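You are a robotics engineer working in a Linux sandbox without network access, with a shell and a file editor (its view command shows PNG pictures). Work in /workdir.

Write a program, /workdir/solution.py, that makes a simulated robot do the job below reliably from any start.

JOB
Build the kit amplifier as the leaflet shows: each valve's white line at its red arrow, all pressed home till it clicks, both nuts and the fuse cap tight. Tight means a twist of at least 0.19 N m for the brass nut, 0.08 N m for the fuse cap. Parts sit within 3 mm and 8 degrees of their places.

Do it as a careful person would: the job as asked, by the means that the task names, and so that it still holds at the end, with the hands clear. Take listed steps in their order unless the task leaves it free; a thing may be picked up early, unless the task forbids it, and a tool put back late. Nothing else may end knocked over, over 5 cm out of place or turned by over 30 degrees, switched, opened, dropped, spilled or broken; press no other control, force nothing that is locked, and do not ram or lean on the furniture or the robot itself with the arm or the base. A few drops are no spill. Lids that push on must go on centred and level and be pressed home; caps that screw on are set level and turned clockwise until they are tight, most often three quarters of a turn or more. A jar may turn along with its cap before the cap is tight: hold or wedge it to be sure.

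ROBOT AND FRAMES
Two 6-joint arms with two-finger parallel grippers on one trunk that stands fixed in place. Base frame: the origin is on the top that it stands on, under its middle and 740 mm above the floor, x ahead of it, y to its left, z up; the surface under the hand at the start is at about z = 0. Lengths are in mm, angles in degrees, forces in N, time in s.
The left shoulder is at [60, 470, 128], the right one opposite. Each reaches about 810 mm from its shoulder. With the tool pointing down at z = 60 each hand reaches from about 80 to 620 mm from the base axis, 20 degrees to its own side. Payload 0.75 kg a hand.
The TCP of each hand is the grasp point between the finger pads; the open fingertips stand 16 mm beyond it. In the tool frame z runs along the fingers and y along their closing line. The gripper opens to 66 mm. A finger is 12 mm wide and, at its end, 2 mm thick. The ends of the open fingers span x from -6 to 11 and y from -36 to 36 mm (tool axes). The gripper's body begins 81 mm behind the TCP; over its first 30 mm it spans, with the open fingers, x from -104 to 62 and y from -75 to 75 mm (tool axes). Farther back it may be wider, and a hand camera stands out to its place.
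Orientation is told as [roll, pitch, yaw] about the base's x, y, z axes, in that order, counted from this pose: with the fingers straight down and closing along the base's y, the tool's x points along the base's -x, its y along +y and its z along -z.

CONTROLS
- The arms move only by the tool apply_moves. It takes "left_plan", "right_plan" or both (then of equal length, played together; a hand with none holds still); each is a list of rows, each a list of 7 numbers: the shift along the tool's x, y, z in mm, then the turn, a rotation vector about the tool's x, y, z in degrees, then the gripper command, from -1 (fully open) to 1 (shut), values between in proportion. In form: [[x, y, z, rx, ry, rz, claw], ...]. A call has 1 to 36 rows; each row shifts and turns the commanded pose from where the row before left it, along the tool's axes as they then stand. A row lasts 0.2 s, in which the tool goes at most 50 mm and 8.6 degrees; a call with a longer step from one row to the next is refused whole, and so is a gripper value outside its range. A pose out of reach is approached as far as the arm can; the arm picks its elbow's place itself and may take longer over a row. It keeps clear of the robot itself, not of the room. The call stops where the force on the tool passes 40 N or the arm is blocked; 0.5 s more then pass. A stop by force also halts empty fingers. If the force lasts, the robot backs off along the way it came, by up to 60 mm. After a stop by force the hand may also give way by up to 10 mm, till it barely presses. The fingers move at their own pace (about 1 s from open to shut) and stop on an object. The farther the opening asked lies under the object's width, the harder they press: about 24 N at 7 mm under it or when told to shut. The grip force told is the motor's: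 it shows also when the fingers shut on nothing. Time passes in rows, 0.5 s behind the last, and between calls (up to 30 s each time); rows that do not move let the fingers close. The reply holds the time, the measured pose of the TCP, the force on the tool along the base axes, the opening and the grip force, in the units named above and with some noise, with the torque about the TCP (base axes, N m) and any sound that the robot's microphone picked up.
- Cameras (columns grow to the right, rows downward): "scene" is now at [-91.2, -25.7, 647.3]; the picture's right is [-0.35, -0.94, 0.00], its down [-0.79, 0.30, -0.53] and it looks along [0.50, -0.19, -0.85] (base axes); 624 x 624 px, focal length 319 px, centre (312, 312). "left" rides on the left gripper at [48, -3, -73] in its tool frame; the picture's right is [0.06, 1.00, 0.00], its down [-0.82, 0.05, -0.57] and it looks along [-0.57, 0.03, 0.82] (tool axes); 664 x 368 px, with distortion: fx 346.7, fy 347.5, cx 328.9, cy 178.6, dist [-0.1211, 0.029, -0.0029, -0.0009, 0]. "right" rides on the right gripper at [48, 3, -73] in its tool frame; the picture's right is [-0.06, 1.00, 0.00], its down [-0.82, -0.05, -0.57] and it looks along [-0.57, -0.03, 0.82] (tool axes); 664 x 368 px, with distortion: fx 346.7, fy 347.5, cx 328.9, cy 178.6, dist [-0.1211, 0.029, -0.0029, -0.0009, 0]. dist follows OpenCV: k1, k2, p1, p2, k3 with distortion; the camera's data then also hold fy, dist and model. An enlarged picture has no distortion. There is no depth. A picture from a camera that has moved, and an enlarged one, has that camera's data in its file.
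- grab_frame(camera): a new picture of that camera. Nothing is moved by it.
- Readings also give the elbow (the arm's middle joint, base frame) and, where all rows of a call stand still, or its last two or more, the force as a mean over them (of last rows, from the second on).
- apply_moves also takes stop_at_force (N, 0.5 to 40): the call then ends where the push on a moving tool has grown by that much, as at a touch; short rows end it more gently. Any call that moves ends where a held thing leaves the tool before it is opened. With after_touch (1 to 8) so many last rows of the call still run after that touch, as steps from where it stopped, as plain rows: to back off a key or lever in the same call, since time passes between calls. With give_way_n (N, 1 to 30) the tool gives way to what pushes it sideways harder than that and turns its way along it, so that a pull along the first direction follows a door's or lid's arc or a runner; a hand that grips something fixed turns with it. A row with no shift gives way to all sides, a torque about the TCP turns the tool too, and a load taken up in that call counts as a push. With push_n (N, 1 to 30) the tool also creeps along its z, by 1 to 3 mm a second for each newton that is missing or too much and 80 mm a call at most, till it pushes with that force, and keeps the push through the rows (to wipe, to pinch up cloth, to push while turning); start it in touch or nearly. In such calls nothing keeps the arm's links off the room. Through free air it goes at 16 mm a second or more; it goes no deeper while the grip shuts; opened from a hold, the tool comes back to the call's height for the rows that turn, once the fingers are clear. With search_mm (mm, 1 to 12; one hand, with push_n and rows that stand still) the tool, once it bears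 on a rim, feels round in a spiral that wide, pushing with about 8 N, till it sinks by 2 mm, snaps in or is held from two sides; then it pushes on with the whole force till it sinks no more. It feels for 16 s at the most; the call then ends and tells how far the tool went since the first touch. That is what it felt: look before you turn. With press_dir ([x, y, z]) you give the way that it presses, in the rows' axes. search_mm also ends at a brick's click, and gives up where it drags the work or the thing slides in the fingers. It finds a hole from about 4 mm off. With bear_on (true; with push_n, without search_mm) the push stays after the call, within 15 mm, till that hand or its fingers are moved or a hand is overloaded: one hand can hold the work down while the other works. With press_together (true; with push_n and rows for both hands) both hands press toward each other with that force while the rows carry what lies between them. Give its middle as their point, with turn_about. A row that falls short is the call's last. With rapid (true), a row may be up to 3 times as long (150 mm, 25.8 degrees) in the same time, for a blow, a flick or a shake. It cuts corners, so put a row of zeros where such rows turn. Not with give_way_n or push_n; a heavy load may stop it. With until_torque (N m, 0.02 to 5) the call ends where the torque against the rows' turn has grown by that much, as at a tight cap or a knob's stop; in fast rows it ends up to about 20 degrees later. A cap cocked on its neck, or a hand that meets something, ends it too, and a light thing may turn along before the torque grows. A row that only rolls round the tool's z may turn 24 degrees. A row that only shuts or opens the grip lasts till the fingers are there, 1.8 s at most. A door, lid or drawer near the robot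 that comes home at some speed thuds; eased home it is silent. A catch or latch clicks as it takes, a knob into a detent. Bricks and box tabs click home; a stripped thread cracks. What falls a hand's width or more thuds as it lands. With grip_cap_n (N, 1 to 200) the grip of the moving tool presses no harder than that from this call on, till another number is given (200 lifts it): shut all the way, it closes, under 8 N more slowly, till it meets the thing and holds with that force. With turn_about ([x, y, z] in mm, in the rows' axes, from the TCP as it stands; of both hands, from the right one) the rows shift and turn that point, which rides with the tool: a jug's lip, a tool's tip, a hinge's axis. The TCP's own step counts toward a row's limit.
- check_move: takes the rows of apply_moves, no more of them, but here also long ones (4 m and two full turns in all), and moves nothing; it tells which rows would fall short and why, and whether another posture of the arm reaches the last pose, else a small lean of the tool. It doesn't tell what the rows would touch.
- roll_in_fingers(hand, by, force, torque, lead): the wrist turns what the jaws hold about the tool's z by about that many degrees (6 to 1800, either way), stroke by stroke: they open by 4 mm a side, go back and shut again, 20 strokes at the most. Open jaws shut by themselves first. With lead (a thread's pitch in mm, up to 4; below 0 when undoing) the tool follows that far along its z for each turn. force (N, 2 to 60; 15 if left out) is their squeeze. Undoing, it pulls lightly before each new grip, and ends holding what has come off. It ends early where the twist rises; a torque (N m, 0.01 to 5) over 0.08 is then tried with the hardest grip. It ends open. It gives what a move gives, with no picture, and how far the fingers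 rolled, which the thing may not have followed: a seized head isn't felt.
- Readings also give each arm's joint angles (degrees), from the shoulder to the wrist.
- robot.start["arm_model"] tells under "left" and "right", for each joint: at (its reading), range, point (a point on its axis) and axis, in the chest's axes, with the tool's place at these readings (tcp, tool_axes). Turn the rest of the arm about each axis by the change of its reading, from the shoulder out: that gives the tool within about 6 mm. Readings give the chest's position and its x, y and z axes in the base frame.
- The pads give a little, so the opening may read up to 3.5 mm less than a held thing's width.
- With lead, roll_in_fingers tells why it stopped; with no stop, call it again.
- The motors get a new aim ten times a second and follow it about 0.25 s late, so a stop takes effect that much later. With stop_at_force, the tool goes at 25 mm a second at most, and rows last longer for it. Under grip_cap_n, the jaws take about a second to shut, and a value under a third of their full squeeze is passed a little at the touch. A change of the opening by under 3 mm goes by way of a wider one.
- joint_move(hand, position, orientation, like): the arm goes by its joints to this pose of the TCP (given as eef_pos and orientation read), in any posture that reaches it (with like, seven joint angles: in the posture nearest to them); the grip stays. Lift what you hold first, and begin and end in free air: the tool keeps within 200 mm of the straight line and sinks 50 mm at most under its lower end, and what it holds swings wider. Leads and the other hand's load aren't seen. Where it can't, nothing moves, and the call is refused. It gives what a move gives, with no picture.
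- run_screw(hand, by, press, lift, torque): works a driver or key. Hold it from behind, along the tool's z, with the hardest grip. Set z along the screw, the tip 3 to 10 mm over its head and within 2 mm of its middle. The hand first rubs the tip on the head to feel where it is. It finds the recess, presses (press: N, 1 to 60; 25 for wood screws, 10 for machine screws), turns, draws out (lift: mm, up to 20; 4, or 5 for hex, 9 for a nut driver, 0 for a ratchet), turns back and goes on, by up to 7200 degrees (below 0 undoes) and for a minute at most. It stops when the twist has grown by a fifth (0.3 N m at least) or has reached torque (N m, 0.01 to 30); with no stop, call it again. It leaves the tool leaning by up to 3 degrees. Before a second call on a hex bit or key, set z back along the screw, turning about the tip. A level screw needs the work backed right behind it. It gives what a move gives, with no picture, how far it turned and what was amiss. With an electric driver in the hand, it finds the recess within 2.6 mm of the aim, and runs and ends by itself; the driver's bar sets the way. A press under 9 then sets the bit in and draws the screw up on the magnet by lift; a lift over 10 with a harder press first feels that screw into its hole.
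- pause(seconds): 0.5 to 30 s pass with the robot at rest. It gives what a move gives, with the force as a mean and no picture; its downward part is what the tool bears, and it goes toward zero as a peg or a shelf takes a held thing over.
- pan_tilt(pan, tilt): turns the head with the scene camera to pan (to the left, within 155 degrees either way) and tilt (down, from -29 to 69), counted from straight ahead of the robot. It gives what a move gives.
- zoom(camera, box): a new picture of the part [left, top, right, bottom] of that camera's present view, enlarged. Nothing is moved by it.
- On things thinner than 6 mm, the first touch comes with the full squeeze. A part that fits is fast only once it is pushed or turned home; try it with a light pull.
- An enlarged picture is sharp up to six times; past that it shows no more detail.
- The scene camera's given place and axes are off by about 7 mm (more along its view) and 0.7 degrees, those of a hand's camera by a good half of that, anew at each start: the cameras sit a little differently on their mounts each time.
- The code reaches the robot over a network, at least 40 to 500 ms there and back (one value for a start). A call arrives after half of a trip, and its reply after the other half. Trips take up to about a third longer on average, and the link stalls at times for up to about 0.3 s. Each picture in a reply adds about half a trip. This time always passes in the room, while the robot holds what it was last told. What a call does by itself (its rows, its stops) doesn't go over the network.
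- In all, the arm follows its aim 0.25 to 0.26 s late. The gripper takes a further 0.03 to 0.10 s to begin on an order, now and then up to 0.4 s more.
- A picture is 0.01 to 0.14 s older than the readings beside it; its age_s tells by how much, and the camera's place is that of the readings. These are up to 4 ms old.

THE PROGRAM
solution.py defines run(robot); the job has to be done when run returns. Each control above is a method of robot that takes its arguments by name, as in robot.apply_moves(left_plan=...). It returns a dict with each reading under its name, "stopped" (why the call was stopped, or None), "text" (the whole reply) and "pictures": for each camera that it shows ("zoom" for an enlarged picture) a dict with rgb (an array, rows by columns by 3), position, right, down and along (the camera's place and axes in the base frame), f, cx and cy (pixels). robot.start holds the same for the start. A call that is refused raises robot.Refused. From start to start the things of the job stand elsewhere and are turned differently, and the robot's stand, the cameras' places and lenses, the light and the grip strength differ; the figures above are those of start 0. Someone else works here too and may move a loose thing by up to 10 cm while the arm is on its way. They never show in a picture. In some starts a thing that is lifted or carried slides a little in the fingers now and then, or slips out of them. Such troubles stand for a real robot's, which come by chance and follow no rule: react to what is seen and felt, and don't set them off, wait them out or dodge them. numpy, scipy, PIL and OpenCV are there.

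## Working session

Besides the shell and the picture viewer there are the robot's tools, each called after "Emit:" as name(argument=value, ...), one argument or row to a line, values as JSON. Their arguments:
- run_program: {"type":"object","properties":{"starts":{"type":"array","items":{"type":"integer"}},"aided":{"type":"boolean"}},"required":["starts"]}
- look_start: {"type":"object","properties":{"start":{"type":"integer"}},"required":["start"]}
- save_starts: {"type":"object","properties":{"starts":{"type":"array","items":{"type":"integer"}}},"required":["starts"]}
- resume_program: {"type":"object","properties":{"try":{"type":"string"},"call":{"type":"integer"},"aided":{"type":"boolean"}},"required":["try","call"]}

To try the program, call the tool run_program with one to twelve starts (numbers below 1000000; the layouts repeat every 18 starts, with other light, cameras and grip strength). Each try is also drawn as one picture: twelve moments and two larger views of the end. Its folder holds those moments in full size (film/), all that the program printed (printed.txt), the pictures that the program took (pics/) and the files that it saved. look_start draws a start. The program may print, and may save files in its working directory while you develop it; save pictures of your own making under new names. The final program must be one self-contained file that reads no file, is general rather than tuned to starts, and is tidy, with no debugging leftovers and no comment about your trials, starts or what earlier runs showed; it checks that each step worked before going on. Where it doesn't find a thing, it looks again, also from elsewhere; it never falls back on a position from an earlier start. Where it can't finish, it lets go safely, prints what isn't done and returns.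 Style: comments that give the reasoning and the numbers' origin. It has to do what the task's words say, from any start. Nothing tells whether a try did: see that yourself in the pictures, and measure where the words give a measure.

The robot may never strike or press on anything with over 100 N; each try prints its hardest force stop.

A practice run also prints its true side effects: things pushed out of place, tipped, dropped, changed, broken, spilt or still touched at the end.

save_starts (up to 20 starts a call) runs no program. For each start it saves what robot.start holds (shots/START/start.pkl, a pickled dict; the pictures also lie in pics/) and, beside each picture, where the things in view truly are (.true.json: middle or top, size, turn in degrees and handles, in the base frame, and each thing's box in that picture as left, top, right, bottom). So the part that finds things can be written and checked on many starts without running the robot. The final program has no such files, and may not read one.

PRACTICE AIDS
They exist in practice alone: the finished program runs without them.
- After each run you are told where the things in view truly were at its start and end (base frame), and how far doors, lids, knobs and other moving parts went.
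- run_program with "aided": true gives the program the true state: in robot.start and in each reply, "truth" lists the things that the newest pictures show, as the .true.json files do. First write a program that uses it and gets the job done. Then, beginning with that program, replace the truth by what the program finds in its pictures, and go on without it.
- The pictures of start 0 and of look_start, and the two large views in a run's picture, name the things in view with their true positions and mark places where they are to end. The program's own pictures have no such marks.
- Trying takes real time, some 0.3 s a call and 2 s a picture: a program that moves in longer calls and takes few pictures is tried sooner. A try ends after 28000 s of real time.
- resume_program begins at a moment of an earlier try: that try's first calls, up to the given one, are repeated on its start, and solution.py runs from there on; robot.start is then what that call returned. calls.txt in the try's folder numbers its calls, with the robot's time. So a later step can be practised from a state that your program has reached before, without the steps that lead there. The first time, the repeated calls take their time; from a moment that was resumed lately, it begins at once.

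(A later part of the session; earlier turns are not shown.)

```bash
cd /workdir; grep -v '^see\|^___\|stops so far: [0-9]*$' runs/009_start10/printed.txt | sed 's/the commanded pose is now the measured one//; s/  */ /g' | cut -c1-260 | sed -n 4,140p
```

```text
[('output transformer', (370.0, 245.0, 22.0)), ('output transformer', (298.0, 392.0, 22.0)), ('brass nut', (113.0, 119.0, 7.0)), ('brass nut', (4.0, 167.0, 7.0)), ('plug-in capacitor', (203.0, 267.0, 29.0)), ('plug-in capacitor', (509.0, 138.0, 29.0)), ('recti
PART output transformer (-113.85, 58.5) left 20.0 reach 532
 truth pre [0. 0. 0.] yaw 0.0 tilt 0 [0.0, 44.0] [52.0, 52.0, 44.0] {}
 settle 0.7 1
 grip t 71.1 [-0.66 -0.43 -0.67 -0.06 -0.19 -0.14] F [0.13, -0.08, 0.0] [0.13, -0.1, 0.07] w 55.5 33.3
 truth held [-0.58 -0.31 -0.31] yaw -0.1 tilt 0 [24.0, 69.0] [52.0, 52.0, 44.0] {}
 lifted t 73.0 F [1.5, -1.2, -5.6] [-0.01, 0.04, -0.03] w 55.5 33.1
 settle 2.19 5 [-0.01 -0.04 -0.97 -0.07 0.27 0.03]
 hover t 97.0 [-2.09 0.04 63.39 -0.16 0.27 -0.12] F [3.5, -5.0, -3.7] [-0.09, -0.04, -0.06] w 52.7 32.5
 truth hover [ 4.28 3.22 -1.25] yaw -8.4 tilt 0 [112.0, 156.0] [52.0, 52.0, 44.0] {}
 [57 apply_moves] the left tool went since the first touch: [4.2, -3.3, -58.3] | stopped in row 2 (left hand): it sank and bears again, or is held from two sides; 
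 search t 104.8 [-6.1 -3.92 1.06 -0.3 -0.27 -0.15] F [1.03, -1.06, 2.16] [0.22, 0.33, 0.0] w 52.5 31.5
 truth in [-1.14 -0.32 0.11] yaw -10.6 tilt 0 [50.0, 94.0] [52.0, 52.0, 44.0] {}
 open t 107.1 [-7.28 -4.31 3.53 -0.32 -0.05 -0.15] F [-2.66, 3.83, -3.23] [0.09, -0.02, 0.02] w 64.2 0.2
 truth done [-1.14 -0.32 0.11] yaw -10.6 tilt 0 [50.0, 94.0] [52.0, 52.0, 44.0] {}
RELAY output transformer left 16.5 [130. -0. 0.]
 truth pre [0. 0. 0.] yaw 0.0 tilt 0 [0.0, 44.0] [52.0, 52.0, 44.0] {}
 settle 0.28 5
 grip t 126.5 [-1.12 0.71 -0.09 -0.16 -0.19 -0.14] F [0.9, 0.06, -0.25] [-0.03, -0.07, 0.0] w 51.5 32.7
 truth held [-1.42 -0.01 -0.12] yaw -0.3 tilt 1 [27.0, 71.0] [52.0, 52.0, 44.0] {}
 lifted t 128.4 F [-0.8, 0.5, -5.9] [-0.06, -0.11, -0.03] w 51.5 33.1
 stand t 136.9 [-0.42 -1.4 1.54 -0.29 0.08 0.11] F [-0.5, -0.9, 1.1] [-0.02, 0.09, -0.03] w 51.5 32.9
 truth stood [2.52 5.54 0. ] yaw 0.0 tilt 0 [0.0, 44.0] [52.0, 52.0, 44.0] {}
PART output transformer (113.85, 58.5) right 17.4 reach 383
 truth pre [ 0. -0. 0.] yaw 0.0 tilt 0 [0.0, 44.0] [52.0, 52.0, 44.0] {}
 settle 1.91 5
 grip t 162.3 [ 1.66 0.29 0.7 -0.02 0.11 0.03] F [-0.2, -2.75, -0.26] [-0.07, -0.12, -0.06] w 55.3 33.2
 truth held [ 0.42 -0.55 0.47] yaw -0.0 tilt 1 [22.0, 67.0] [52.0, 52.0, 44.0] {}
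 lifted t 164.2 F [0.0, 0.0, -5.6] [0.11, 0.01, 0.0] w 55.3 33.2
 settle 1.33 5 [-0.06 0.04 -0.19 0.01 -0.15 0.01]
 hover t 176.4 [-0.36 -1.1 60.67 -0.34 0.03 0.01] F [0.9, 1.3, -4.2] [-0.06, 0.06, 0.02] w 55.2 32.4
 truth hover [-1.35 -2.89 -0.61] yaw -0.6 tilt 0 [109.0, 154.0] [52.0, 52.0, 44.0] {}
 [103 apply_moves] the right tool went since the first touch: [0.8, 2.3, -58.0] | stopped in row 2 (right hand): it sank and bears again, or is held from two sides; 
 search t 183.8 [ 0.09 3.75 1.29 1.12 -0.37 0.04] F [0.55, 0.33, 2.19] [-0.14, 0.02, -0.01] w 55.2 33.0
 truth in [-1.47 0.6 0.09] yaw -0.6 tilt 0 [50.0, 94.0] [52.0, 52.0, 44.0] {}
 open t 186.2 [-0.07 3.3 1.48 1.02 -0.34 0.04] F [-3.02, -3.17, -2.03] [0.1, -0.08, -0.01] w 64.3 0.0
 truth done [-1.47 0.6 0.09] yaw -0.6 tilt 0 [50.0, 94.0] [52.0, 52.0, 44.0] {}
PART brass nut (-113.85, 58.5) left 13.2 reach 532
 truth pre [0. 0. 0.] yaw 0.0 tilt 0 [0.0, 13.0] [24.0, 24.0, 13.0] {}
 settle 0.66 3
 grip t 205.2 [ 0.07 -0.12 -0.47 0.03 0. -0.27] F [0.0, -0.65, -0.02] [-0.02, -0.08, 0.03] w 24.6 32.9
 truth held [-4.92 0.14 -0.53] yaw 0.0 tilt 1 [28.0, 42.0] [24.0, 24.0, 13.0] {}
 lifted t 207.2 F [0.6, -0.9, -2.5] [-0.01, -0.05, 0.05] w 24.6 33.0
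 settle 0.89 5 [-0.05 0.18 -1. 0.05 0.28 0.11]
 hover t 231.2 [-0.63 -0.33 19.06 -0.08 0.03 0.1 ] F [-3.8, 4.8, -2.8] [-0.06, -0.01, 0.07] w 23.2 33.2
 truth hover [ 1.08 6.35 -0.45] yaw -11.7 tilt 0 [113.0, 126.0] [24.0, 24.0, 13.0] {}
 [133 apply_moves] the left tool went since the first touch: [2.7, -4.3, -5.8] | stopped in row 2 (left hand): it sank and bears again, or is held from two sides; 
 search t 236.9 [ 1.86 7.95 8.37 2.18 -0.36 -0.15] F [0.37, -0.2, 7.45] [0.07, 0.01, 0.03] w 23.2 32.9
 truth in [ 3.44 13.52 8.6 ] yaw -12.6 tilt 8 [101.0, 117.0] [24.0, 24.0, 13.0] {}
 [135 roll_in_fingers] fingers rolled: 150.0 | strokes: 2 | stopped: the grip shut on nothing
 roll t 257.7 [ -0.78 -4.74 -1.37 0. 1.75 -172.98] F [-0.77, 1.17, 0.34] [0.07, 0.06, 0.05] w 5.4 19.6
 truth rolled [ 2.21 -21.93 0.61] yaw 121.4 tilt 0 [94.0, 107.0] [24.0, 24.0, 13.0] {}
 [137 roll_in_fingers] fingers rolled: 15.0 | strokes: 3 | stopped: the arm has no room for the strokes
 roll t 299.5 [ 1.05 -2.52 -2.09 1.56 1.93 -109.19] F [3.37, -5.93, 0.09] [0.0, 0.05, -0.04] w 5.2 32.7
 truth rolled [ 9.95 -41.33 -43.39] yaw -85.6 tilt 180 [50.0, 63.0] [24.0, 24.0, 13.0] {}
 [139 roll_in_fingers] fingers rolled: 53.0 | strokes: 4 | stopped: the arm has no room for the strokes
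 roll t 326.7 [ -1.13 -5.31 -0.89 -1.25 1.65 -178.23] F [1.0, 0.1, 0.2] [-0.28, 0.18, 0.06] w 5.2 20.4
 truth rolled [ 9.95 -41.33 -43.39] yaw -85.6 tilt 180 [50.0, 63.0] [24.0, 24.0, 13.0] {}
 open t 329.2 [ -0.96 -4.08 2.21 -1.36 1.84 -178.21] F [-3.6, 5.93, -3.45] [-0.09, -0.03, -0.02] w 36.5 0.1
 truth done [ 9.95 -41.33 -43.39] yaw -85.6 tilt 180 [50.0, 63.0] [24.0, 24.0, 13.0] {}
RELAY brass nut left 13.2 [130. 0. 0.]
 truth pre [0. 0. 0.] yaw 0.0 tilt 0 [0.0, 13.0] [24.0, 24.0, 13.0] {}
 settle 1.2 5
 grip t 352.7 [ 0.4 -0.59 -0.37 0.03 0.24 0.16] F [0.45, 3.31, -0.08] [-0.01, 0.06, -0.01] w 22.4 32.9
 truth held [ 0.87 -3. -0.62] yaw -0.2 tilt 1 [29.0, 42.0] [24.0, 24.0, 13.0] {}
 lifted t 354.6 F [-0.3, -3.3, -1.3] [0.07, -0.05, 0.01] w 22.4 32.8
 stand t 364.7 [ 0.03 -0.39 0.3 -0.18 0.38 0.18] F [-0.6, 2.9, 0.1] [-0.02, -0.06, -0.01] w 22.4 32.9
 truth stood [-4. -4. 0.5] yaw 0.0 tilt 0 [0.0, 13.0] [24.0, 24.0, 13.0] {}
PART brass nut (113.85, 58.5) right 13.2 reach 383
 truth pre [0. 0. 0.] yaw 0.0 tilt 0 [0.0, 13.0] [24.0, 24.0, 13.0] {}
 settle 0.78 0
 grip t 383.6 [-1.13 0.2 -0.64 -0.05 -0.17 -0.19] F [-0.28, -0.69, -0.09] [-0.17, -0.02, -0.03] w 23.0 33.2
 truth held [-0.7 -0.19 -0.72] yaw -1.1 tilt 0 [30.0, 43.0] [24.0, 24.0, 13.0] {}
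 lifted t 385.6 F [1.1, 3.5, -1.1] [0.07, -0.02, 0.05] w 23.0 33.1
 settle 0.49 4 [-0.19 0.16 -0.16 0.08 -0.14 -0.2 ]
 hover t 396.6 [-0.19 0.41 17.62 0.21 0.13 0.29] F [-2.0, -0.8, -0.9] [0.09, -0.03, 0.03] w 23.0 32.9
 truth hover [-3.21 0.89 -2.04] yaw -0.8 tilt 0 [109.0, 122.0] [24.0, 24.0, 13.0] {}
 [180 apply_moves] the right tool went since the first touch: [0.0, 0.2, -1.4]
 search t 415.3 [ 3.52 0.87 7.32 -0.29 -1.07 0.31] F [0.35, -1.74, 9.52] [-0.01, -0.24, -0.06] w 23.0 33.3
 truth in [0.2 1.57 5.59] yaw -0.6 tilt 0 [100.0, 113.0] [24.0, 24.0, 13.0] {}
 [182 roll_in_fingers] fingers rolled: 251.0 | strokes: 5
 roll t 482.9 [ 0.48 2.57 -0.23 1.66 1.73 -112.41] F [2.7, 2.39, 0.69] [-0.04, -0.07, 0.08] w 65.6 0.0
 truth rolled [0.2 1.57 5.59] yaw 112.4 tilt 0 [99.0, 112.0] [24.0, 24.0, 13.0] {}
 [184 roll_in_fingers] fingers rolled: 360.0 | strokes: 6
 roll t 550.0 [ 2.74 0.48 -0.6 2.65 1.31 -144.47] F [0.62, 0.28, 1.83] [-0.05, 0.05, -0.03] w 65.9 0.0
 truth rolled [0.2 1.57 4.59] yaw 78.4 tilt 0 [98.0, 111.0] [24.0, 24.0, 13.0] {}
 [186 roll_in_fingers] fingers rolled: 360.0 | strokes: 6
 roll t 603.8 [ 2.3 1.82 -1.88 2.17 2.04 -148.08] F [2.24, 1.66, 0.58] [-0.03, 0.09, 0.03] w 56.8 0.0
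 truth rolled [0.2 1.57 3.59] yaw 61.4 tilt 0 [97.0, 110.0] [24.0, 24.0, 13.0] {}
 open t 606.1 [ 2.47 1.79 -1.77 2.21 1.91 -148.08] F [-1.51, -0.8, -0.76] [-0.03, 0.04, -0.05] w 35.7 0.0
 truth done [0.2 1.57 3.59] yaw 61.4 tilt 0 [97.0, 110.0] [24.0, 24.0, 13.0] {}
RELAY plug-in capacitor left 20.0 [130. 0. 0.]
 truth pre [ 0. -0. 0.] yaw 0.0 tilt 0 [0.0, 58.0] [28.0, 28.0, 58.0] {}
 settle 0.72 1
 grip t 623.0 [-0.28 -1.07 -0.12 0.08 -0.06 0.23] F [0.71, -1.31, 0.07] [0.11, -0.01, 0.01] w 26.6 33.2
 truth held [-3.41 1.35 0.46] yaw -0.1 tilt 2 [28.0, 87.0] [28.0, 28.0, 58.0] {}
 lifted t 624.9 F [0.1, -1.4, -1.3] [0.07, -0.05, -0.01] w 26.6 32.9
 stand t 649.6 [-0.27 0.44 0.8 0.36 -0.17 -0.1 ] F [0.3, -2.4, 0.0] [0.09, -0.07, -0.07] w 26.6 32.9
 truth stood [-2.87 -2.96 0. ] yaw 0.0 tilt 0 [0.0, 58.0] [28.0, 28.0, 58.0] {}
PART plug-in capacitor (-53.4, 62.6) right 13.1 reach 529
 truth pre [0. 0. 0.] yaw 0.0 tilt 0 [0.0, 58.0] [28.0, 28.0, 58.0] {}
 settle 1.09 5
 grip t 674.7 [ 1.54 0.27 1.08 0.1 0.22 -0.12] F [-0.16, -1.11, -0.13] [0.11, 0.03, -0.02] w 26.6 32.7
 truth held [0.39 0.93 0.08] yaw -0.0 tilt 0 [29.0, 87.0] [28.0, 28.0, 58.0] {}
 lifted t 676.7 F [0.0, -1.6, -1.5] [0.1, -0.05, 0.01] w 26.6 32.9
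 settle 0.36 3 [-0.08 -0.02 0. -0.03 -0.26 0.05]
 hover t 685.5 [ 0.32 -0.08 12.4 0.11 0.07 0.08] F [-1.2, -0.9, -1.9] [0.09, -0.05, 0.06] w 26.7 33.5
 truth hover [ 0.96 3.05 -1.31] yaw -3.6 tilt 2 [61.0, 120.0] [28.0, 28.0, 58.0] {}
 [234 apply_moves] the right tool went since the first touch: [1.4, 1.5, -4.9] | heard: snap | stopped in row 2 (right hand): it sank and bears again, or is held from two sides; 
 search t 692.8 [-2.91 -6.14 2.82 -3.13 1.48 0.14] F [0.72, 1.5, 9.16] [0.09, -0.07, -0.05] w 26.7 32.9
 truth in [-1.07 -1.48 2.1 ] yaw -3.6 tilt 4 [50.0, 111.0] [28.0, 28.0, 58.0] {}
 open t 695.3 [-2.6 -5.31 3.5 -2.91 1.46 0.22] F [-4.72, -5.92, -3.45] [0.11, -0.05, 0.0] w 40.4 0.0
 truth done [-1.07 -1.48 2.1 ] yaw -3.6 tilt 4 [50.0, 111.0] [28.0, 28.0, 58.0] {}
RELAY plug-in capacitor left -6.1 [130. 0. 0.]
 truth pre [ 0. -0. 0.] yaw 0.0 tilt 0 [0.0, 58.0] [28.0, 28.0, 58.0] {}
 settle 1.11 5
 grip t 718.6 [ 0.97 -0.42 -1.26 0.22 0.25 -0.04] F [2.45, -2.05, 0.76] [0.0, 0.14, 0.03] w 25.8 32.7
 truth held [ 2.69 -1.48 0.09] yaw 0.0 tilt 1 [28.0, 86.0] [28.0, 28.0, 58.0] {}
 lifted t 720.5 F [2.2, -1.9, -0.5] [0.04, -0.04, 0.05] w 25.8 33.1
 stand t 738.1 [ 0.22 -0.1 1.63 0.24 0.03 0.04] F [-0.2, 1.8, 2.8] [0.1, -0.06, -0.03] w 25.8 33.3
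 truth stood [-1.6 3.23 0. ] yaw 0.0 tilt 0 [0.0, 58.0] [28.0, 28.0, 58.0] {}
PART plug-in capacitor (53.4, 62.6) right 14.9 reach 435
 truth pre [0. 0. 0.] yaw 0.0 tilt 0 [0.0, 58.0] [28.0, 28.0, 58.0] {}
 settle 0.47 2
 grip t 759.0 [-0.07 -1. -0.17 0.11 -0.17 -0.05] F [-0.31, -2.52, -0.39] [0.09, 0.03, 0.04] w 26.4 32.5
 truth held [1.05 1.03 0.48] yaw 0.1 tilt 0 [29.0, 87.0] [28.0, 28.0, 58.0] {}
 lifted t 761.0 F [-0.5, 3.2, -1.1] [-0.06, -0.09, -0.03] w 26.4 33.1
 settle 0.25 2 [ 0.08 -0.18 0.07 0.02 -0.23 0.06]
 hover t 768.5 [ 0.23 0. 12.51 -0.16 -0.08 0.14] F [1.1, 1.0, -0.9] [-0.07, -0.04, -0.11] w 26.4 32.8
 truth hover [ 2.38 3.38 -0.42] yaw 0.3 tilt 0 [62.0, 120.0] [28.0, 28.0, 58.0] {}
 [279 apply_moves] the right tool went since the first touch: [0.4, 0.7, -5.7] | heard: snap | stopped in row 2 (right hand): it sank and bears again, or is held from two sides; 
 search t 773.7 [-1.76 -4.77 1.56 -1.79 0.9 0.29] F [-0.33, -0.66, 9.58] [0.17, -0.05, 0.0] w 26.4 32.9
 truth in [ 1.17 -0.78 1.09] yaw 0.4 tilt 0 [51.0, 109.0] [28.0, 28.0, 58.0] {}
 open t 776.0 [-1.45 -5.07 1.65 -1.84 0.82 0.19] F [0.39, 0.59, -1.28] [0.02, -0.06, 0.01] w 40.5 0.0
 truth done [ 1.17 -0.78 1.09] yaw 0.4 tilt 0 [51.0, 109.0] [28.0, 28.0, 58.0] {}
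PART rectifier valve (0.0, 56.6) right 20.0 reach 479
 truth pre [ 0. -0. 0.] yaw 0.0 tilt 0 [6.0, 108.0] [37.0, 37.0, 102.0] {}
```

```bash
cd /workdir; cat > dev/show.sh <<'E'
grep -v '^see\|^___\|stops so far: [0-9]*$\|truth pre\| lifted\| open t\|stand t\|truth stood' $1/printed.txt | sed 's/the commanded pose is now the measured one//; s/  */ /g; s/ {}//; s/\[[0-9.]*, [0-9.]*, [0-9.]*\]$//; s/it sank and bears again, or is held from two sides/SANK/; s/stopped in row//; s/tool went since the first touch/went/; s/ apply_moves//' | cut -c1-200
E
bash dev/show.sh runs/009_start10 | sed -n '/PART rectifier/,$p' | grep -v 'settle\|hover t\|truth in\|grip t.*RELAY'
```

```text
PART rectifier valve (0.0, 56.6) right 20.0 reach 479
 grip t 789.6 [ 0.22 0.63 -0.22 -0.23 -0.06 -0.06] F [2.02, 1.39, -0.21] [-0.01, -0.08, -0.08] w 35.0 33.0
 truth held [ 0.33 -1.96 -0.03] yaw 0.2 tilt 1 [35.0, 138.0] 
 truth hover [0.35 0.58 0.94] yaw 0.4 tilt 1 [66.0, 168.0] 
 [306] the right went: [-1.5, -1.1, -11.1] | heard: snap |  2 (right hand): SANK; 
 search t 827.6 [-4.34 0.66 -0.47 1.21 3.73 0.44] F [0.86, 1.91, 8.98] [0.07, 0.14, 0.0] w 34.9 32.9
 truth done [-0.25 0.02 1.1 ] yaw 1.4 tilt 0 [51.0, 153.0] 
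PART small valve (-35.3, -8.0) right 20.0 reach 486
 grip t 841.2 [-0.52 -0.46 0.45 0.15 -0.14 0.06] F [-0.27, -0.99, 0.61] [-0.02, 0.08, 0.06] w 19.6 33.2
 truth held [ 0.87 -0.71 1.29] yaw -1.0 tilt 2 [37.0, 96.0] 
 truth hover [0.32 0.79 1.48] yaw -0.7 tilt 1 [62.0, 120.0] 
 [329] the right went: [-2.4, -2.5, -7.4] | heard: snap |  2 (right hand): SANK; 
 search t 874.4 [-1.2 -0.57 -0.52 0.74 2.33 0.22] F [0.65, 0.61, 9.0] [-0.32, 0.19, -0.01] w 19.5 32.8
 truth done [0.05 0.78 1.61] yaw -0.6 tilt 0 [51.0, 108.0] 
PART small valve (35.3, -8.0) right 20.0 reach 420
 grip t 888.0 [-0.25 0.5 0.64 0.1 0.16 0.01] F [0.49, 1.01, -0.2] [0.01, -0.07, 0.01] w 19.8 33.2
 truth held [-3.48 -1.17 0.22] yaw 1.0 tilt 2 [30.0, 88.0] 
 truth hover [-0.74 0.72 0.05] yaw 1.5 tilt 2 [61.0, 119.0] 
 [347] the right went: [-2.3, -2.6, -7.3] | heard: snap |  2 (right hand): SANK; 
 search t 905.2 [-0.57 0.37 0.64 0.96 1.3 -0.43] F [0.51, -0.19, 9.53] [0.11, -0.09, -0.02] w 19.7 33.4
 truth done [-0.68 0.04 1.6 ] yaw 1.4 tilt 0 [51.0, 108.0] 
PART valve shield (-35.3, -8.0) right 10.3 reach 486
 grip t 919.2 [-0.04 -0.1 0.32 -0.09 -0.04 -0.18] F [-1.53, 0.6, -0.03] [-0.02, 0.03, 0.08] w 26.0 33.3
 truth held [0.74 0.48 0.11] yaw 0.0 tilt 0 [30.0, 78.0] 
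 truth hover [-1.5 3.69 0.68] yaw 0.3 tilt 0 [113.0, 161.0] 
 [373] the right went: [-0.7, -2.2, -52.4] | heard: pop |  2 (right hand): SANK; 
 search t 956.8 [-0.17 0.55 0.33 1.96 0.82 0.19] F [1.08, 0.9, 6.31] [0.07, -0.09, -0.05] w 26.0 33.2
 truth done [0.59 0.52 1.11] yaw 0.4 tilt 0 [51.0, 99.0] 
RELAY valve shield left -99.0 [130. 0. 0.]
Traceback (most recent call last):
 File "solution.py", line 972, in experiment
 print('RELAY',name,fro.name,round(r,1),T[:3,3]); G=pick(fro,part,G); display(fro,part,G); stand(fro,part,G,T)
 ~~~~^^^^^^^^^^^^
 File "solution.py", line 915, in pick
 File "solution.py", line 883, in travel
 a.sync(); a.follow(a.sweep(*route(a,goal,solids(part),pts)))
 ~~~~~^^^^^^^^^^^^^^^^^^^^^^^^^
 File "solution.py", line 747, in route
 raise Trouble("out of reach")
<run_path>.Trouble: out of reach
PART power valve (-100.7, -12.0) right 20.0 reach 547
 grip t 982.9 [ 1.59 1.8 2.05 -0.29 0.26 -0.18] F [-1.58, -0.58, -0.66] [0.1, -0.08, 0.03] w 27.8 32.9
 truth held [-2.32 -0.69 0.1 ] yaw 1.0 tilt 3 [29.0, 125.0] 
 truth hover [0.69 2.91 1.26] yaw 0.5 tilt 2 [67.0, 164.0] 
 [405] the right went: [-1.1, -1.4, -1.6] | heard: snap |  2 (right hand): SANK; 
 search t 1012.6 [-0.49 -0.96 -0.93 0.41 0.95 0.14] F [1.08, 2.68, 9.47] [-0.09, 0.0, -0.04] w 27.8 33.1
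 truth done [0.27 1.17 1.61] yaw 0.4 tilt 0 [51.0, 146.0] 
PART power valve (100.7, -12.0) right 20.0 reach 358
 grip t 1031.9 [ 0.05 -0.9 0.19 -0.05 -0.05 0.16] F [2.05, 0.28, -0.23] [0.03, 0.04, 0.0] w 27.8 32.8
 truth held [0.03 0.57 0. ] yaw -0.0 tilt 0 [30.0, 125.0] 
 truth hover [ 2.62 0.18 -0.41] yaw 0.3 tilt 1 [64.0, 159.0] 
 [428] the right went: [-1.6, 0.0, -10.3] | heard: snap |  2 (right hand): SANK; 
 search t 1056.2 [-5.9 0.01 1.54 0.58 2.37 0.49] F [0.53, 1.11, 9.38] [-0.2, 0.03, -0.04] w 27.8 33.4
 truth done [-0.72 -0.41 1.59] yaw 0.4 tilt 0 [51.0, 146.0] 
PART fuse (116.0, -67.5) right 12.8 reach 324
 grip t 1074.2 [ 0.28 0.53 0.44 -0.15 0.17 0.34] F [1.83, 1.0, -0.82] [-0.06, -0.01, -0.03] w 5.2 32.4
 truth held [-0.25 -0.09 -0.22] yaw -0.1 tilt 1 [34.0, 66.0] 
 truth hover [-2.41 1.98 0.5 ] yaw -1.3 tilt 0 [74.0, 106.0] 
 [451] the right went: [-5.9, -2.9, -14.9] |  2 (right hand): SANK; 
 search t 1107.2 [-0.41 -3.99 3.03 0.91 0.27 -0.8 ] F [1.49, -0.43, 9.29] [-0.02, 0.0, 0.01] w 4.4 33.0
 truth done [-1.88 -0.95 4.1 ] yaw 1.4 tilt 0 [54.0, 86.0] 
RELAY fuse cap left -99.0 [130. 0. 0.]
Traceback (most recent call last):
 File "solution.py", line 972, in experiment
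 print('RELAY',name,fro.name,round(r,1),T[:3,3]); G=pick(fro,part,G); display(fro,part,G); stand(fro,part,G,T)
 ~~~~^^^^^^^^^^^^
 File "solution.py", line 915, in pick
 File "solution.py", line 883, in travel
 a.sync(); a.follow(a.sweep(*route(a,goal,solids(part),pts)))
 ~~~~~^^^^^^^^^^^^^^^^^^^^^^^^^
 File "solution.py", line 747, in route
 raise Trouble("out of reach")
<run_path>.Trouble: out of reach
NO jewel
PART pointer knob (-29.1, -65.2) left 14.7 reach 532
 grip t 1131.5 [ 0.75 -0.18 -0.26 -0.14 0.24 -0.02] F [-0.14, -0.23, -0.35] [-0.04, -0.06, 0.04] w 26.7 33.3
 [483] the left went: [-6.4, 5.0, -11.9] | heard: snap |  2 (left hand): SANK; 
 search t 1178.6 [-0.06 -5.53 2. 1.8 -1.58 0.75] F [1.42, -0.69, 10.09] [0.18, -0.02, -0.01] w 26.7 32.8
RELAY pointer knob left 11.2 [130. 0. 0.]
 grip t 1195.4 [-0.57 0.68 -0.07 -0.23 -0.33 0.35] F [1.03, -1.19, 0.46] [0.01, 0.09, -0.01] w 26.8 32.9
PART pointer knob (29.1, -65.2) right 13.9 reach 408
MOVED
 grip t 1236.0 [-0.08 -0.95 -0.21 0.18 -0.06 -0.04] F [0.58, 1.26, 1.08] [-0.1, 0.05, 0.02] w 27.0 33.1
 [518] heard: pop
 truth held [-1.11 -0.54 -0.09] yaw 0.1 tilt 0 [83.0, 102.0] 
 [525] the right went: [-0.6, -3.4, -11.1] | heard: snap |  2 (right hand): SANK; 
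 search t 1252.3 [ 1.11 0.36 1.72 0.5 1.19 -0.22] F [0.14, -0.39, 9.32] [0.01, 0.0, 0.06] w 27.0 33.6
real 1975.6607613563538 sim 1263.4
```

```bash
cd /workdir; bash dev/show.sh runs/009_start14 | grep -v 'settle\|hover t\|truth in\|grip t\|truth held\|File\|~~~\|^ *[a-z].*;\|Traceback' | sed -n '5,200p' | cut -c1-150
```

```text
PART output transformer (-113.85, 58.5) left 20.0 reach 526
 truth hover [-2.64 -2.48 -0.25] yaw 1.8 tilt 0 [111.0, 155.0] 
 [58]  3 (left hand): the force on the tool changed by as much as was asked; the commanded pose now lies on the row's line, as far along as the tool g
 touch t 97.2 [-0.02 -0.83 58.46 -0.12 -0.1 -0.03] F [1.7, -2.1, -0.2] [-0.01, -0.01, 0.02] w 54.0 31.4
 [59] the left went: [3.8, -2.7, -6.0] |  2 (left hand): SANK; 
 search t 102.5 [-2.08 -5.9 52.39 -1.9 1.21 0.07] F [1.56, -2.23, 5.14] [0.14, 0.06, 0.01] w 52.0 33.1
 push8 t 104.7 [-2.14 -6. 52.37 -2.06 1.32 0.08] F [3.48, -5.09, 6.15] [0.23, 0.17, 0.04] w 51.7 33.1
 truth done [-5.83 -9.74 50.01] yaw 8.8 tilt 31 [85.0, 160.0] 
RELAY output transformer left 15.2 [130. -0. 0.]
PART output transformer (113.85, 58.5) right 20.0 reach 421
MOVED
 truth hover [ 2.03 -0.34 0.5 ] yaw -0.3 tilt 0 [111.0, 155.0] 
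 [108]  6 (right hand): the force on the tool changed by as much as was asked; the commanded pose now lies on the row's line, as far along as the tool
 touch t 175.3 [ 0.03 0.45 57.32 0.12 0.1 0.05] F [0.7, 0.0, 2.0] [-0.04, 0.05, -0.02] w 52.1 31.9
 [109] the right went: [1.0, 3.7, -58.3] |  2 (right hand): SANK; 
 search t 186.2 [-3.36 -1.55 -0.88 -0.09 0.38 -0.14] F [0.22, -0.69, 3.06] [-0.06, 0.0, -0.04] w 51.3 29.5
 push8 t 188.4 [-3.41 -1.62 -0.97 -0.1 0.58 -0.14] F [2.98, 2.66, 6.01] [-0.08, 0.42, 0.01] w 51.3 29.6
 truth done [ 0.32 -1.14 0.01] yaw 3.8 tilt 0 [50.0, 94.0] 
PART brass nut (-113.85, 58.5) left 13.2 reach 526
MOVED
 truth hover [-1.61 1.65 -1.8 ] yaw 1.8 tilt 3 [110.0, 125.0] 
 [143]  8 (left hand): the force on the tool changed by as much as was asked; the commanded pose now lies on the row's line, as far along as the tool 
 touch t 240.0 [ 2.33 -1.63 13.99 -0.17 -0.11 -0.03] F [-5.3, 6.3, -2.9] [-0.08, -0.02, 0.0] w 24.3 33.1
 [144] the left went: [-0.2, 0.0, -7.0] |  2 (left hand): SANK; 
 search t 242.6 [ 0.68 -0.18 7.06 0.14 0.17 -0.3 ] F [0.16, -1.29, 5.93] [0.22, 0.06, -0.09] w 23.8 33.3
 push8 t 244.8 [ 0.55 -0.11 7. 0.42 0.59 -0.38] F [3.19, -4.99, 8.77] [0.3, 0.15, -0.11] w 23.8 32.6
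 [147 roll_in_fingers] fingers rolled: 174.0 | strokes: 5 | stopped: the arm has no room for the strokes
 roll t 275.1 [ 2.6 -1.33 8.54 -0.64 -0.22 -171.39] F [3.3, -5.8, 1.9] [0.07, 0.07, 0.1] w 23.1 19.6
 truth rolled [-0.22 1.1 5.51] yaw -158.2 tilt 0 [100.0, 113.0] 
 [149 roll_in_fingers] fingers rolled: 3.0 | strokes: 3 | stopped: the arm has no room for the strokes
 roll t 310.0 [ 4.59 -3.16 -4.2 0.78 1.41 178.46] F [-3.2, 5.9, -0.1] [-0.2, 0.11, -0.01] w 21.1 19.1
 truth rolled [-0.22 1.1 5.51] yaw -161.2 tilt 0 [100.0, 113.0] 
 [151 roll_in_fingers] fingers rolled: 148.0 | strokes: 3
 roll t 375.9 [ -1.49 -6.67 -18.02 -1.47 0.44 -113.69] F [-0.76, 1.67, -0.69] [0.11, -0.01, 0.07] w 65.8 0.1
 truth rolled [-0.22 1.1 5.51] yaw 36.8 tilt 0 [99.0, 112.0] 
 truth done [-0.22 1.1 5.51] yaw 36.8 tilt 0 [99.0, 112.0] 
RELAY brass nut left 13.2 [130. 0. 0.]
PART brass nut (113.85, 58.5) right 13.2 reach 421
 truth hover [ 2.38 -0.74 0.26] yaw -0.3 tilt 0 [113.0, 126.0] 
 touch t 434.8 [-1.88 -0.32 6.56 0.07 0.17 0.05] F [-0.1, 1.1, -1.2] [0.0, 0.0, -0.08] w 24.5 33.2
 [190]  3 (right hand): the force on the tool changed by as much as was asked; the commanded pose now lies on the row's line, as far along as the tool
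 down t 436.2 [-2.45 -0.42 5.67 0.01 0.3 0.05] F [-3.8, -3.6, -2.0] [0.17, -0.17, -0.01] w 24.5 32.7
 push8 t 438.4 [-2.48 -0.41 5.58 0.04 0.39 0.05] F [-2.12, -2.17, 8.68] [0.0, -0.03, 0.0] w 24.5 32.9
 [193 roll_in_fingers] fingers rolled: 360.0 | strokes: 4
 roll t 485.4 [-0.23 -0.34 5.72 -0.41 -0.41 0.84] F [-0.16, 0.22, -0.18] [-0.02, 0.0, 0.11] w 66.0 0.0
 truth rolled [ 0.01 -1.18 4.51] yaw -2.2 tilt 0 [99.0, 112.0] 
 [195 roll_in_fingers] fingers rolled: 292.0 | strokes: 5
 roll t 574.8 [ -1.68 1.15 -11.36 0.25 -1.85 -175.67] F [0.57, 1.01, 1.79] [0.1, -0.06, 0.05] w 66.0 0.0
 truth rolled [ 0.01 -1.18 4.51] yaw 142.8 tilt 0 [98.0, 111.0] 
 [197 roll_in_fingers] fingers rolled: 63.0 | strokes: 4
 roll t 646.3 [ -1.16 0.24 -32.1 1.39 -3.46 -176.08] F [0.56, 1.2, 2.21] [-0.06, 0.03, -0.02] w 65.6 0.1
 truth rolled [ 0.01 -1.18 4.51] yaw 142.8 tilt 0 [98.0, 111.0] 
 truth done [ 0.01 -1.18 4.51] yaw 142.8 tilt 0 [98.0, 111.0] 
RELAY plug-in capacitor left 20.0 [130. 0. 0.]
 [202] the right upper arm leant on something, up to 26 N | stops so far: 1 |  14 (right hand): the arm was blocked; 
PART plug-in capacitor (-53.4, 62.6) right 13.1 reach 551
 truth hover [ 2.43 -0.68 3.02] yaw -0.3 tilt 0 [65.0, 124.0] 
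 [244] stops so far: 1 |  3 (right hand): the force on the tool changed by as much as was asked; the commanded pose now lies on the row's line, as far
 touch t 724.4 [ 0.6 -0.07 9.09 -0.07 -0.04 0.03] F [-2.0, -2.9, -1.7] [0.06, -0.04, 0.02] w 26.3 33.4
 [245] the right went: [0.9, 1.5, -5.6] | heard: snap | stops so far: 1 |  2 (right hand): SANK; 
 search t 730.2 [-3.21 1.02 -0.73 0.58 1.97 0.14] F [0.77, 1.27, 7.94] [-0.03, 0.02, -0.03] w 26.5 33.1
 push8 t 732.4 [-3.33 0.97 -0.81 0.65 2.16 0.14] F [2.91, 3.84, 9.0] [-0.25, 0.16, -0.01] w 26.5 33.5
 push14 t 734.6 [-3.94 1.11 -0.82 0.87 2.82 0.14] F [0.78, 0.9, 13.74] [-0.29, 0.21, 0.02] w 26.5 33.4
 push20 t 736.8 [-5.19 1.02 -0.92 1.11 3.59 0.14] F [-2.92, -3.8, 19.4] [-0.35, 0.25, 0.01] w 26.5 33.0
 push28 t 739.0 [-10.08 2.27 -6.66 1.55 4.92 0.14] F [-4.4, -5.81, 24.7] [-0.27, 0.31, 0.05] w 26.6 33.1
 truth done [-1.42 0.22 2.01] yaw -2.2 tilt 4 [51.0, 111.0] 
RELAY plug-in capacitor left 20.0 [130. 0. 0.]
PART plug-in capacitor (53.4, 62.6) right 14.9 reach 467
 truth hover [ 0.76 -0.61 1.64] yaw -0.3 tilt 1 [63.0, 122.0] 
 [291] stops so far: 1 |  10 (right hand): the force on the tool changed by as much as was asked; the commanded pose now lies on the row's line, as fa
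 touch t 804.0 [-0.33 -0.46 5.49 0.04 0.11 0.05] F [-2.2, -2.3, -1.5] [0.06, -0.04, 0.0] w 26.7 32.7
 push8 t 806.2 [-1.68 0.85 3.93 0.45 0.55 0.05] F [-0.11, 0.64, 7.91] [-0.2, 0.24, 0.01] w 26.7 33.3
 push14 t 808.4 [-3.32 1.43 0.29 0.84 1.14 0.05] F [-1.03, -0.22, 13.2] [-0.2, 0.29, -0.04] w 26.7 33.1
 push20 t 810.6 [-3.63 1.66 0.14 1.14 1.42 0.05] F [-3.63, -3.05, 20.61] [-0.18, 0.3, 0.0] w 26.7 33.3
 push28 t 812.8 [-6.08 3.07 -4.95 1.83 2.29 0.05] F [-5.79, -4.81, 25.21] [-0.19, 0.3, 0.05] w 26.7 32.9
 truth done [-1.11 0.13 2.01] yaw -2.2 tilt 4 [51.0, 111.0] 
RELAY rectifier valve left -99.0 [130. -0. 0.]
 raise Trouble("out of reach")
<run_path>.Trouble: out of reach
PART small valve (-35.3, -8.0) right 12.6 reach 498
 truth hover [-0.76 0.23 0.78] yaw -0.3 tilt 0 [63.0, 120.0] 
 [324] stops so far: 1 |  7 (right hand): the force on the tool changed by as much as was asked; the commanded pose now lies on the row's line, as far
 touch t 859.5 [-0.64 0.37 7.15 0.15 0.31 0.13] F [-1.1, -2.1, 0.0] [0.09, -0.07, 0.05] w 19.6 33.3
 [325] the right went: [-0.2, -1.1, -6.7] | heard: snap | stops so far: 1 |  2 (right hand): SANK; 
 search t 863.4 [ 0.83 -0.09 0.23 -0.01 -0.11 0.03] F [-1.29, -2.99, 7.81] [0.24, -0.17, -0.04] w 19.6 32.8
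 push8 t 865.6 [ 0.88 -0.13 0.24 0.06 -0.04 0.04] F [-1.16, -1.98, 8.41] [-0.05, -0.06, -0.06] w 19.6 32.8
 push14 t 867.8 [ 0.62 -0.05 0.19 0.3 0.45 0.03] F [-1.38, -2.18, 15.06] [-0.36, 0.12, -0.07] w 19.6 32.7
 push20 t 870.0 [0.26 0.13 0.15 0.54 0.93 0.13] F [-3.26, -5.4, 20.5] [-0.38, 0.12, -0.01] w 19.6 33.6
 push28 t 872.1 [-0.9 1.01 -1.48 0.93 1.55 0.14] F [-4.85, -8.44, 27.77] [-0.39, 0.15, -0.02] w 19.6 33.3
 truth done [0.29 0.1 1.5 ] yaw -0.2 tilt 0 [51.0, 108.0] 
PART small valve (35.3, -8.0) right 20.0 reach 438
 truth hover [ 0.45 -0.49 1.24] yaw -0.2 tilt 1 [63.0, 120.0] 
 touch t 903.3 [-0.5 0.21 0.19 0.09 0.2 -0.06] F [-2.9, -4.4, -5.5] [0.13, -0.1, 0.02] w 19.7 32.9
 push8 t 905.5 [-0.85 0.6 0.01 0.2 0.39 -0.06] F [-1.0, -2.55, 8.13] [-0.25, 0.36, 0.0] w 19.7 32.9
 push14 t 907.7 [-1.17 0.86 -0.06 0.42 0.68 -0.16] F [-1.45, -2.88, 15.07] [-0.31, 0.28, 0.06] w 19.7 32.7
 push20 t 909.9 [-1.39 1.02 -0.13 0.63 0.97 -0.16] F [-3.27, -5.85, 20.74] [-0.32, 0.31, 0.05] w 19.7 33.3
 push28 t 912.1 [-1.79 1.02 -0.19 0.76 1.37 -0.16] F [-5.49, -8.63, 28.92] [-0.39, 0.39, 0.07] w 19.6 32.9
 truth done [-0.31 -0.2 1.5 ] yaw -0.2 tilt 0 [51.0, 108.0] 
PART valve shield (-35.3, -8.0) right 10.4 reach 498
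 truth hover [0.31 0.68 0.71] yaw 0.7 tilt 0 [113.0, 161.0] 
 touch t 956.8 [ 0.11 0.91 51.5 0.11 -0.05 0.01] F [-2.7, -3.8, -1.1] [-0.04, 0.01, 0.0] w 27.0 33.0
 [384] heard: snap | stops so far: 1 |  21 (right hand): the force on the tool changed by as much as was asked; the commanded pose now lies on the row
 down t 961.9 [-0.76 -0.25 -0.77 -0.08 0.17 0.13] F [-0.9, -3.5, -1.4] [-0.02, -0.12, -0.02] w 27.0 32.8
 push8 t 964.0 [-0.56 -0.39 -0.85 -0.23 0.04 0.13] F [-0.48, -2.25, 9.44] [-0.3, 0.07, 0.03] w 27.0 32.7
 push14 t 966.2 [-0.21 -0.67 -0.89 -0.61 -0.44 0.03] F [-0.89, -2.54, 14.62] [-0.27, 0.13, -0.03] w 27.0 33.1
 push20 t 968.4 [ 1.29 -2.25 -3.88 -1.29 -1.18 0.03] F [-2.49, -5.48, 18.91] [-0.27, 0.11, -0.01] w 27.0 32.2
 push28 t 970.6 [ 6.85 -7.28 -20.9 -2.41 -2.33 0.03] F [-1.93, -4.48, 20.9] [-0.21, 0.09, 0.05] w 26.9 32.8
 truth done [-0.3 -0.02 0. ] yaw 0.8 tilt 0 [50.0, 98.0] 
PART valve shield (35.3, -8.0) right 10.4 reach 438
 truth hover [0.89 0.91 0.55] yaw -0.3 tilt 1 [113.0, 161.0] 
 touch t 997.0 [ 0.81 1.15 51.64 0.22 -0.02 0.04] F [-0.8, -2.2, -0.9] [0.02, -0.06, 0.02] w 26.0 32.9
 [409] heard: pop | stops so far: 1 |  18 (right hand): the force on the tool changed by as much as was asked; the commanded pose now lies on the row'
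 down t 1001.3 [ 0.41 -0.15 7.43 -0.16 0.11 0.04] F [-2.4, -3.8, -1.6] [0.12, -0.11, -0.03] w 26.0 33.4
 push8 t 1003.5 [-1.3 -1.68 -0.91 -0.66 0.44 -0.05] F [-0.36, -0.94, 6.73] [-0.23, 0.13, -0.04] w 26.0 33.3
 push14 t 1005.7 [-1.43 -1.77 -0.98 -0.91 0.6 -0.05] F [-0.91, -1.64, 15.13] [-0.22, 0.11, -0.02] w 26.0 33.7
 push20 t 1007.9 [-1.55 -1.96 -1.05 -1.16 0.77 -0.05] F [-2.62, -4.38, 20.39] [-0.32, 0.19, -0.06] w 26.0 32.6
 push28 t 1010.1 [-1.86 -2.54 -5.45 -1.84 1.21 -0.05] F [-4.65, -6.93, 26.42] [-0.3, 0.24, 0.02] w 26.3 33.3
 truth done [ 0.2 -0.31 0. ] yaw -0.2 tilt 0 [50.0, 98.0] 
PART power valve (-100.7, -12.0) right 20.0 reach 554
 truth hover [ 0.18 -0.33 0.96] yaw -0.3 tilt 1 [67.0, 163.0] 
 [441] stops so far: 1 |  8 (right hand): the force on the tool changed by as much as was asked; the commanded pose now lies on the row's line, as far
 touch t 1057.8 [ 2.28 -0.31 10.8 -0.13 -0.13 -0.08] F [-5.8, -11.0, -3.0] [0.06, 0.02, 0.0] w 27.9 33.6
 [442] the right went: [0.4, 0.2, -1.1] | heard: snap | stops so far: 1 |  2 (right hand): SANK; 
 search t 1061.2 [ 0.48 1.02 0.01 0.21 0.15 -0.17] F [-0.54, -0.86, 5.67] [-0.33, 0.06, -0.04] w 27.9 32.8
 push8 t 1063.4 [-0.17 0.99 -0.02 0.29 0.78 -0.27] F [4.78, 8.94, 8.9] [-0.35, 0.31, -0.04] w 27.9 33.2
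 push14 t 1065.6 [-0.89 1.25 -0.12 0.63 1.57 -0.27] F [2.59, 4.32, 13.46] [-0.41, 0.52, 0.03] w 28.0 32.8
 push20 t 1067.8 [-1.71 1.51 -0.2 0.98 2.36 -0.28] F [-0.35, -1.06, 19.29] [-0.41, 0.56, 0.05] w 28.0 33.4
 push28 t 1070.0 [-2.41 1.91 -0.1 1.27 2.94 -0.28] F [-1.77, -4.64, 28.23] [-0.5, 0.59, 0.06] w 28.2 32.4
 truth done [0.67 0.37 1.5 ] yaw -0.2 tilt 0 [51.0, 146.0] 
PART power valve (100.7, -12.0) right 20.0 reach 383
 truth hover [ 1.39 -1.19 -1.46] yaw 0.7 tilt 2 [63.0, 160.0] 
 [471] stops so far: 1 |  5 (right hand): the force on the tool changed by as much as was asked; the commanded pose now lies on the row's line, as far
 touch t 1110.4 [-1. 1.85 11.8 0.34 0.39 0.14] F [-1.2, -0.9, -1.5] [0.28, -0.15, -0.02] w 28.1 33.7
 [472] the right went: [-1.4, 0.7, -1.1] | heard: snap | stops so far: 1 |  2 (right hand): SANK; 
 search t 1113.0 [-2.02 1.06 1.61 0.51 -0.01 0.05] F [0.84, 1.62, 5.64] [-0.2, -0.3, -0.17] w 28.3 33.6
 push8 t 1115.2 [-2.45 1.11 1.64 0.64 0.48 0.14] F [-0.26, 0.09, 9.21] [-0.21, 0.25, -0.03] w 28.3 32.8
 push14 t 1117.4 [-2.87 1.25 1.59 0.86 0.87 0.04] F [-1.61, -2.16, 14.96] [-0.26, 0.47, 0.03] w 28.3 32.7
 push20 t 1119.5 [-3.28 1.59 1.53 1.18 1.15 0.04] F [-3.97, -4.67, 20.85] [-0.33, 0.51, 0.0] w 28.3 32.8
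 push28 t 1121.7 [-3.6 1.83 1.47 1.4 1.44 0.04] F [-5.93, -7.5, 29.19] [-0.36, 0.44, 0.07] w 28.3 33.3
 truth done [-0.73 -0.47 1.5 ] yaw 0.8 tilt 0 [51.0, 146.0] 
PART fuse (116.0, -67.5) right 12.8 reach 338
 truth hover [-1.2 0.37 -0.39] yaw 0.6 tilt 1 [73.0, 105.0] 
 [503] stops so far: 1 |  8 (right hand): the force on the tool changed by as much as was asked; the commanded pose now lies on the row's line, as far
 touch t 1165.0 [ 0.28 -1.61 14.29 -0.24 -0.24 0.25] F [0.0, 1.5, -2.0] [0.08, -0.12, -0.02] w 4.8 32.9
 [505] stops so far: 1 |  5 (right hand): the force on the tool changed by as much as was asked; the commanded pose now lies on the row's line, as far
 down t 1167.6 [-0.05 -1.4 4.32 -0.14 -0.22 0.35] F [-0.6, -0.4, -2.1] [0.2, -0.1, 0.06] w 4.7 33.1
 push8 t 1169.8 [-1.07 -0.23 4.26 0.38 0.2 0.35] F [0.25, -0.04, 9.23] [0.07, -0.01, 0.03] w 4.7 33.0
 truth done [-1.49 -0.67 4. ] yaw 0.8 tilt 0 [54.0, 86.0] 
RELAY fuse cap left -99.0 [130. 0. 0.]
 raise Trouble("out of reach")
<run_path>.Trouble: out of reach
NO jewel
PART pointer knob (-29.1, -65.2) left 14.7 reach 544
 [532] stops so far: 1 |  7 (left hand): the force on the tool changed by as much as was asked; the commanded pose now lies on the row's line, as far 
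 touch t 1213.6 [ 0.37 0.37 13.77 0.06 -0.19 -0.16] F [1.7, -5.2, 2.6] [0.02, -0.01, 0.0] w 26.8 33.4
 search t 1231.0 [-2.73 -2.8 13.33 1.15 -1.75 1.18] F [0.74, -1.9, 9.98] [0.05, -0.01, -0.04] w 26.8 32.9
 push8 t 1233.2 [-3.06 -3.61 13.53 1.13 -1.66 1.08] F [5.34, -7.41, 10.28] [-0.14, -0.07, -0.05] w 26.8 32.6
 push14 t 1235.4 [-2.84 -4.03 13.19 1.31 -2.03 0.98] F [4.18, -4.86, 14.17] [0.17, 0.01, -0.05] w 26.8 33.3
 push20 t 1237.5 [ 0.8 -11.67 3.7 1.09 -2.48 0.32] F [1.77, -1.66, 17.14] [0.22, 0.13, -0.08] w 26.8 32.7
 push28 t 1239.7 [ 3.9 -11.62 2.36 1.31 -3.56 0.22] F [-0.39, 1.18, 26.25] [0.35, 0.14, -0.05] w 26.7 33.3
RELAY pointer knob left 15.7 [130. 0. 0.]
PART pointer knob (29.1, -65.2) right 14.1 reach 414
MOVED
 truth hover [ 0.26 -1.21 -0.4 ] yaw -0.4 tilt 36 [62.0, 97.0] 
 [579] stops so far: 1 |  5 (right hand): the force on the tool changed by as much as was asked; the commanded pose now lies on the row's line, as far
 touch t 1306.0 [ 0.48 -0.04 14.52 0.09 0.01 0.26] F [-0.1, 2.0, 0.8] [0.1, -0.05, 0.03] w 30.8 32.9
 [580] the right went: [-3.1, -0.4, -6.8] | stops so far: 1 |  2 (right hand): SANK; 
 search t 1315.4 [ 0.39 -4.01 6.66 -0.38 1.63 1.25] F [-4.34, 0.75, 8.96] [0.08, -0.02, 0.0] w 30.8 32.7
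 push8 t 1317.6 [ 0.26 -4.08 6.38 -0.28 1.72 1.25] F [-1.33, -2.18, 9.18] [-0.13, 0.04, -0.06] w 30.8 32.8
 push14 t 1319.8 [ 0.09 -4.14 6.2 -0.16 1.92 1.25] F [-2.1, -3.87, 15.05] [-0.28, 0.13, -0.04] w 30.8 32.9
 push20 t 1322.0 [-0.05 -4.09 5.94 -0.04 2.31 1.25] F [-3.04, -6.54, 20.78] [-0.34, 0.19, 0.01] w 30.8 33.2
 push28 t 1324.2 [-3.09 -3.98 3.14 0.32 3.29 1.25] F [-5.18, -10.19, 26.66] [-0.33, 0.21, 0.0] w 30.6 33.2
 truth done [-1.37 -4.97 7.5 ] yaw -0.2 tilt 33 [51.0, 87.0] 
real 1946.5190162658691 sim 1334.6
```

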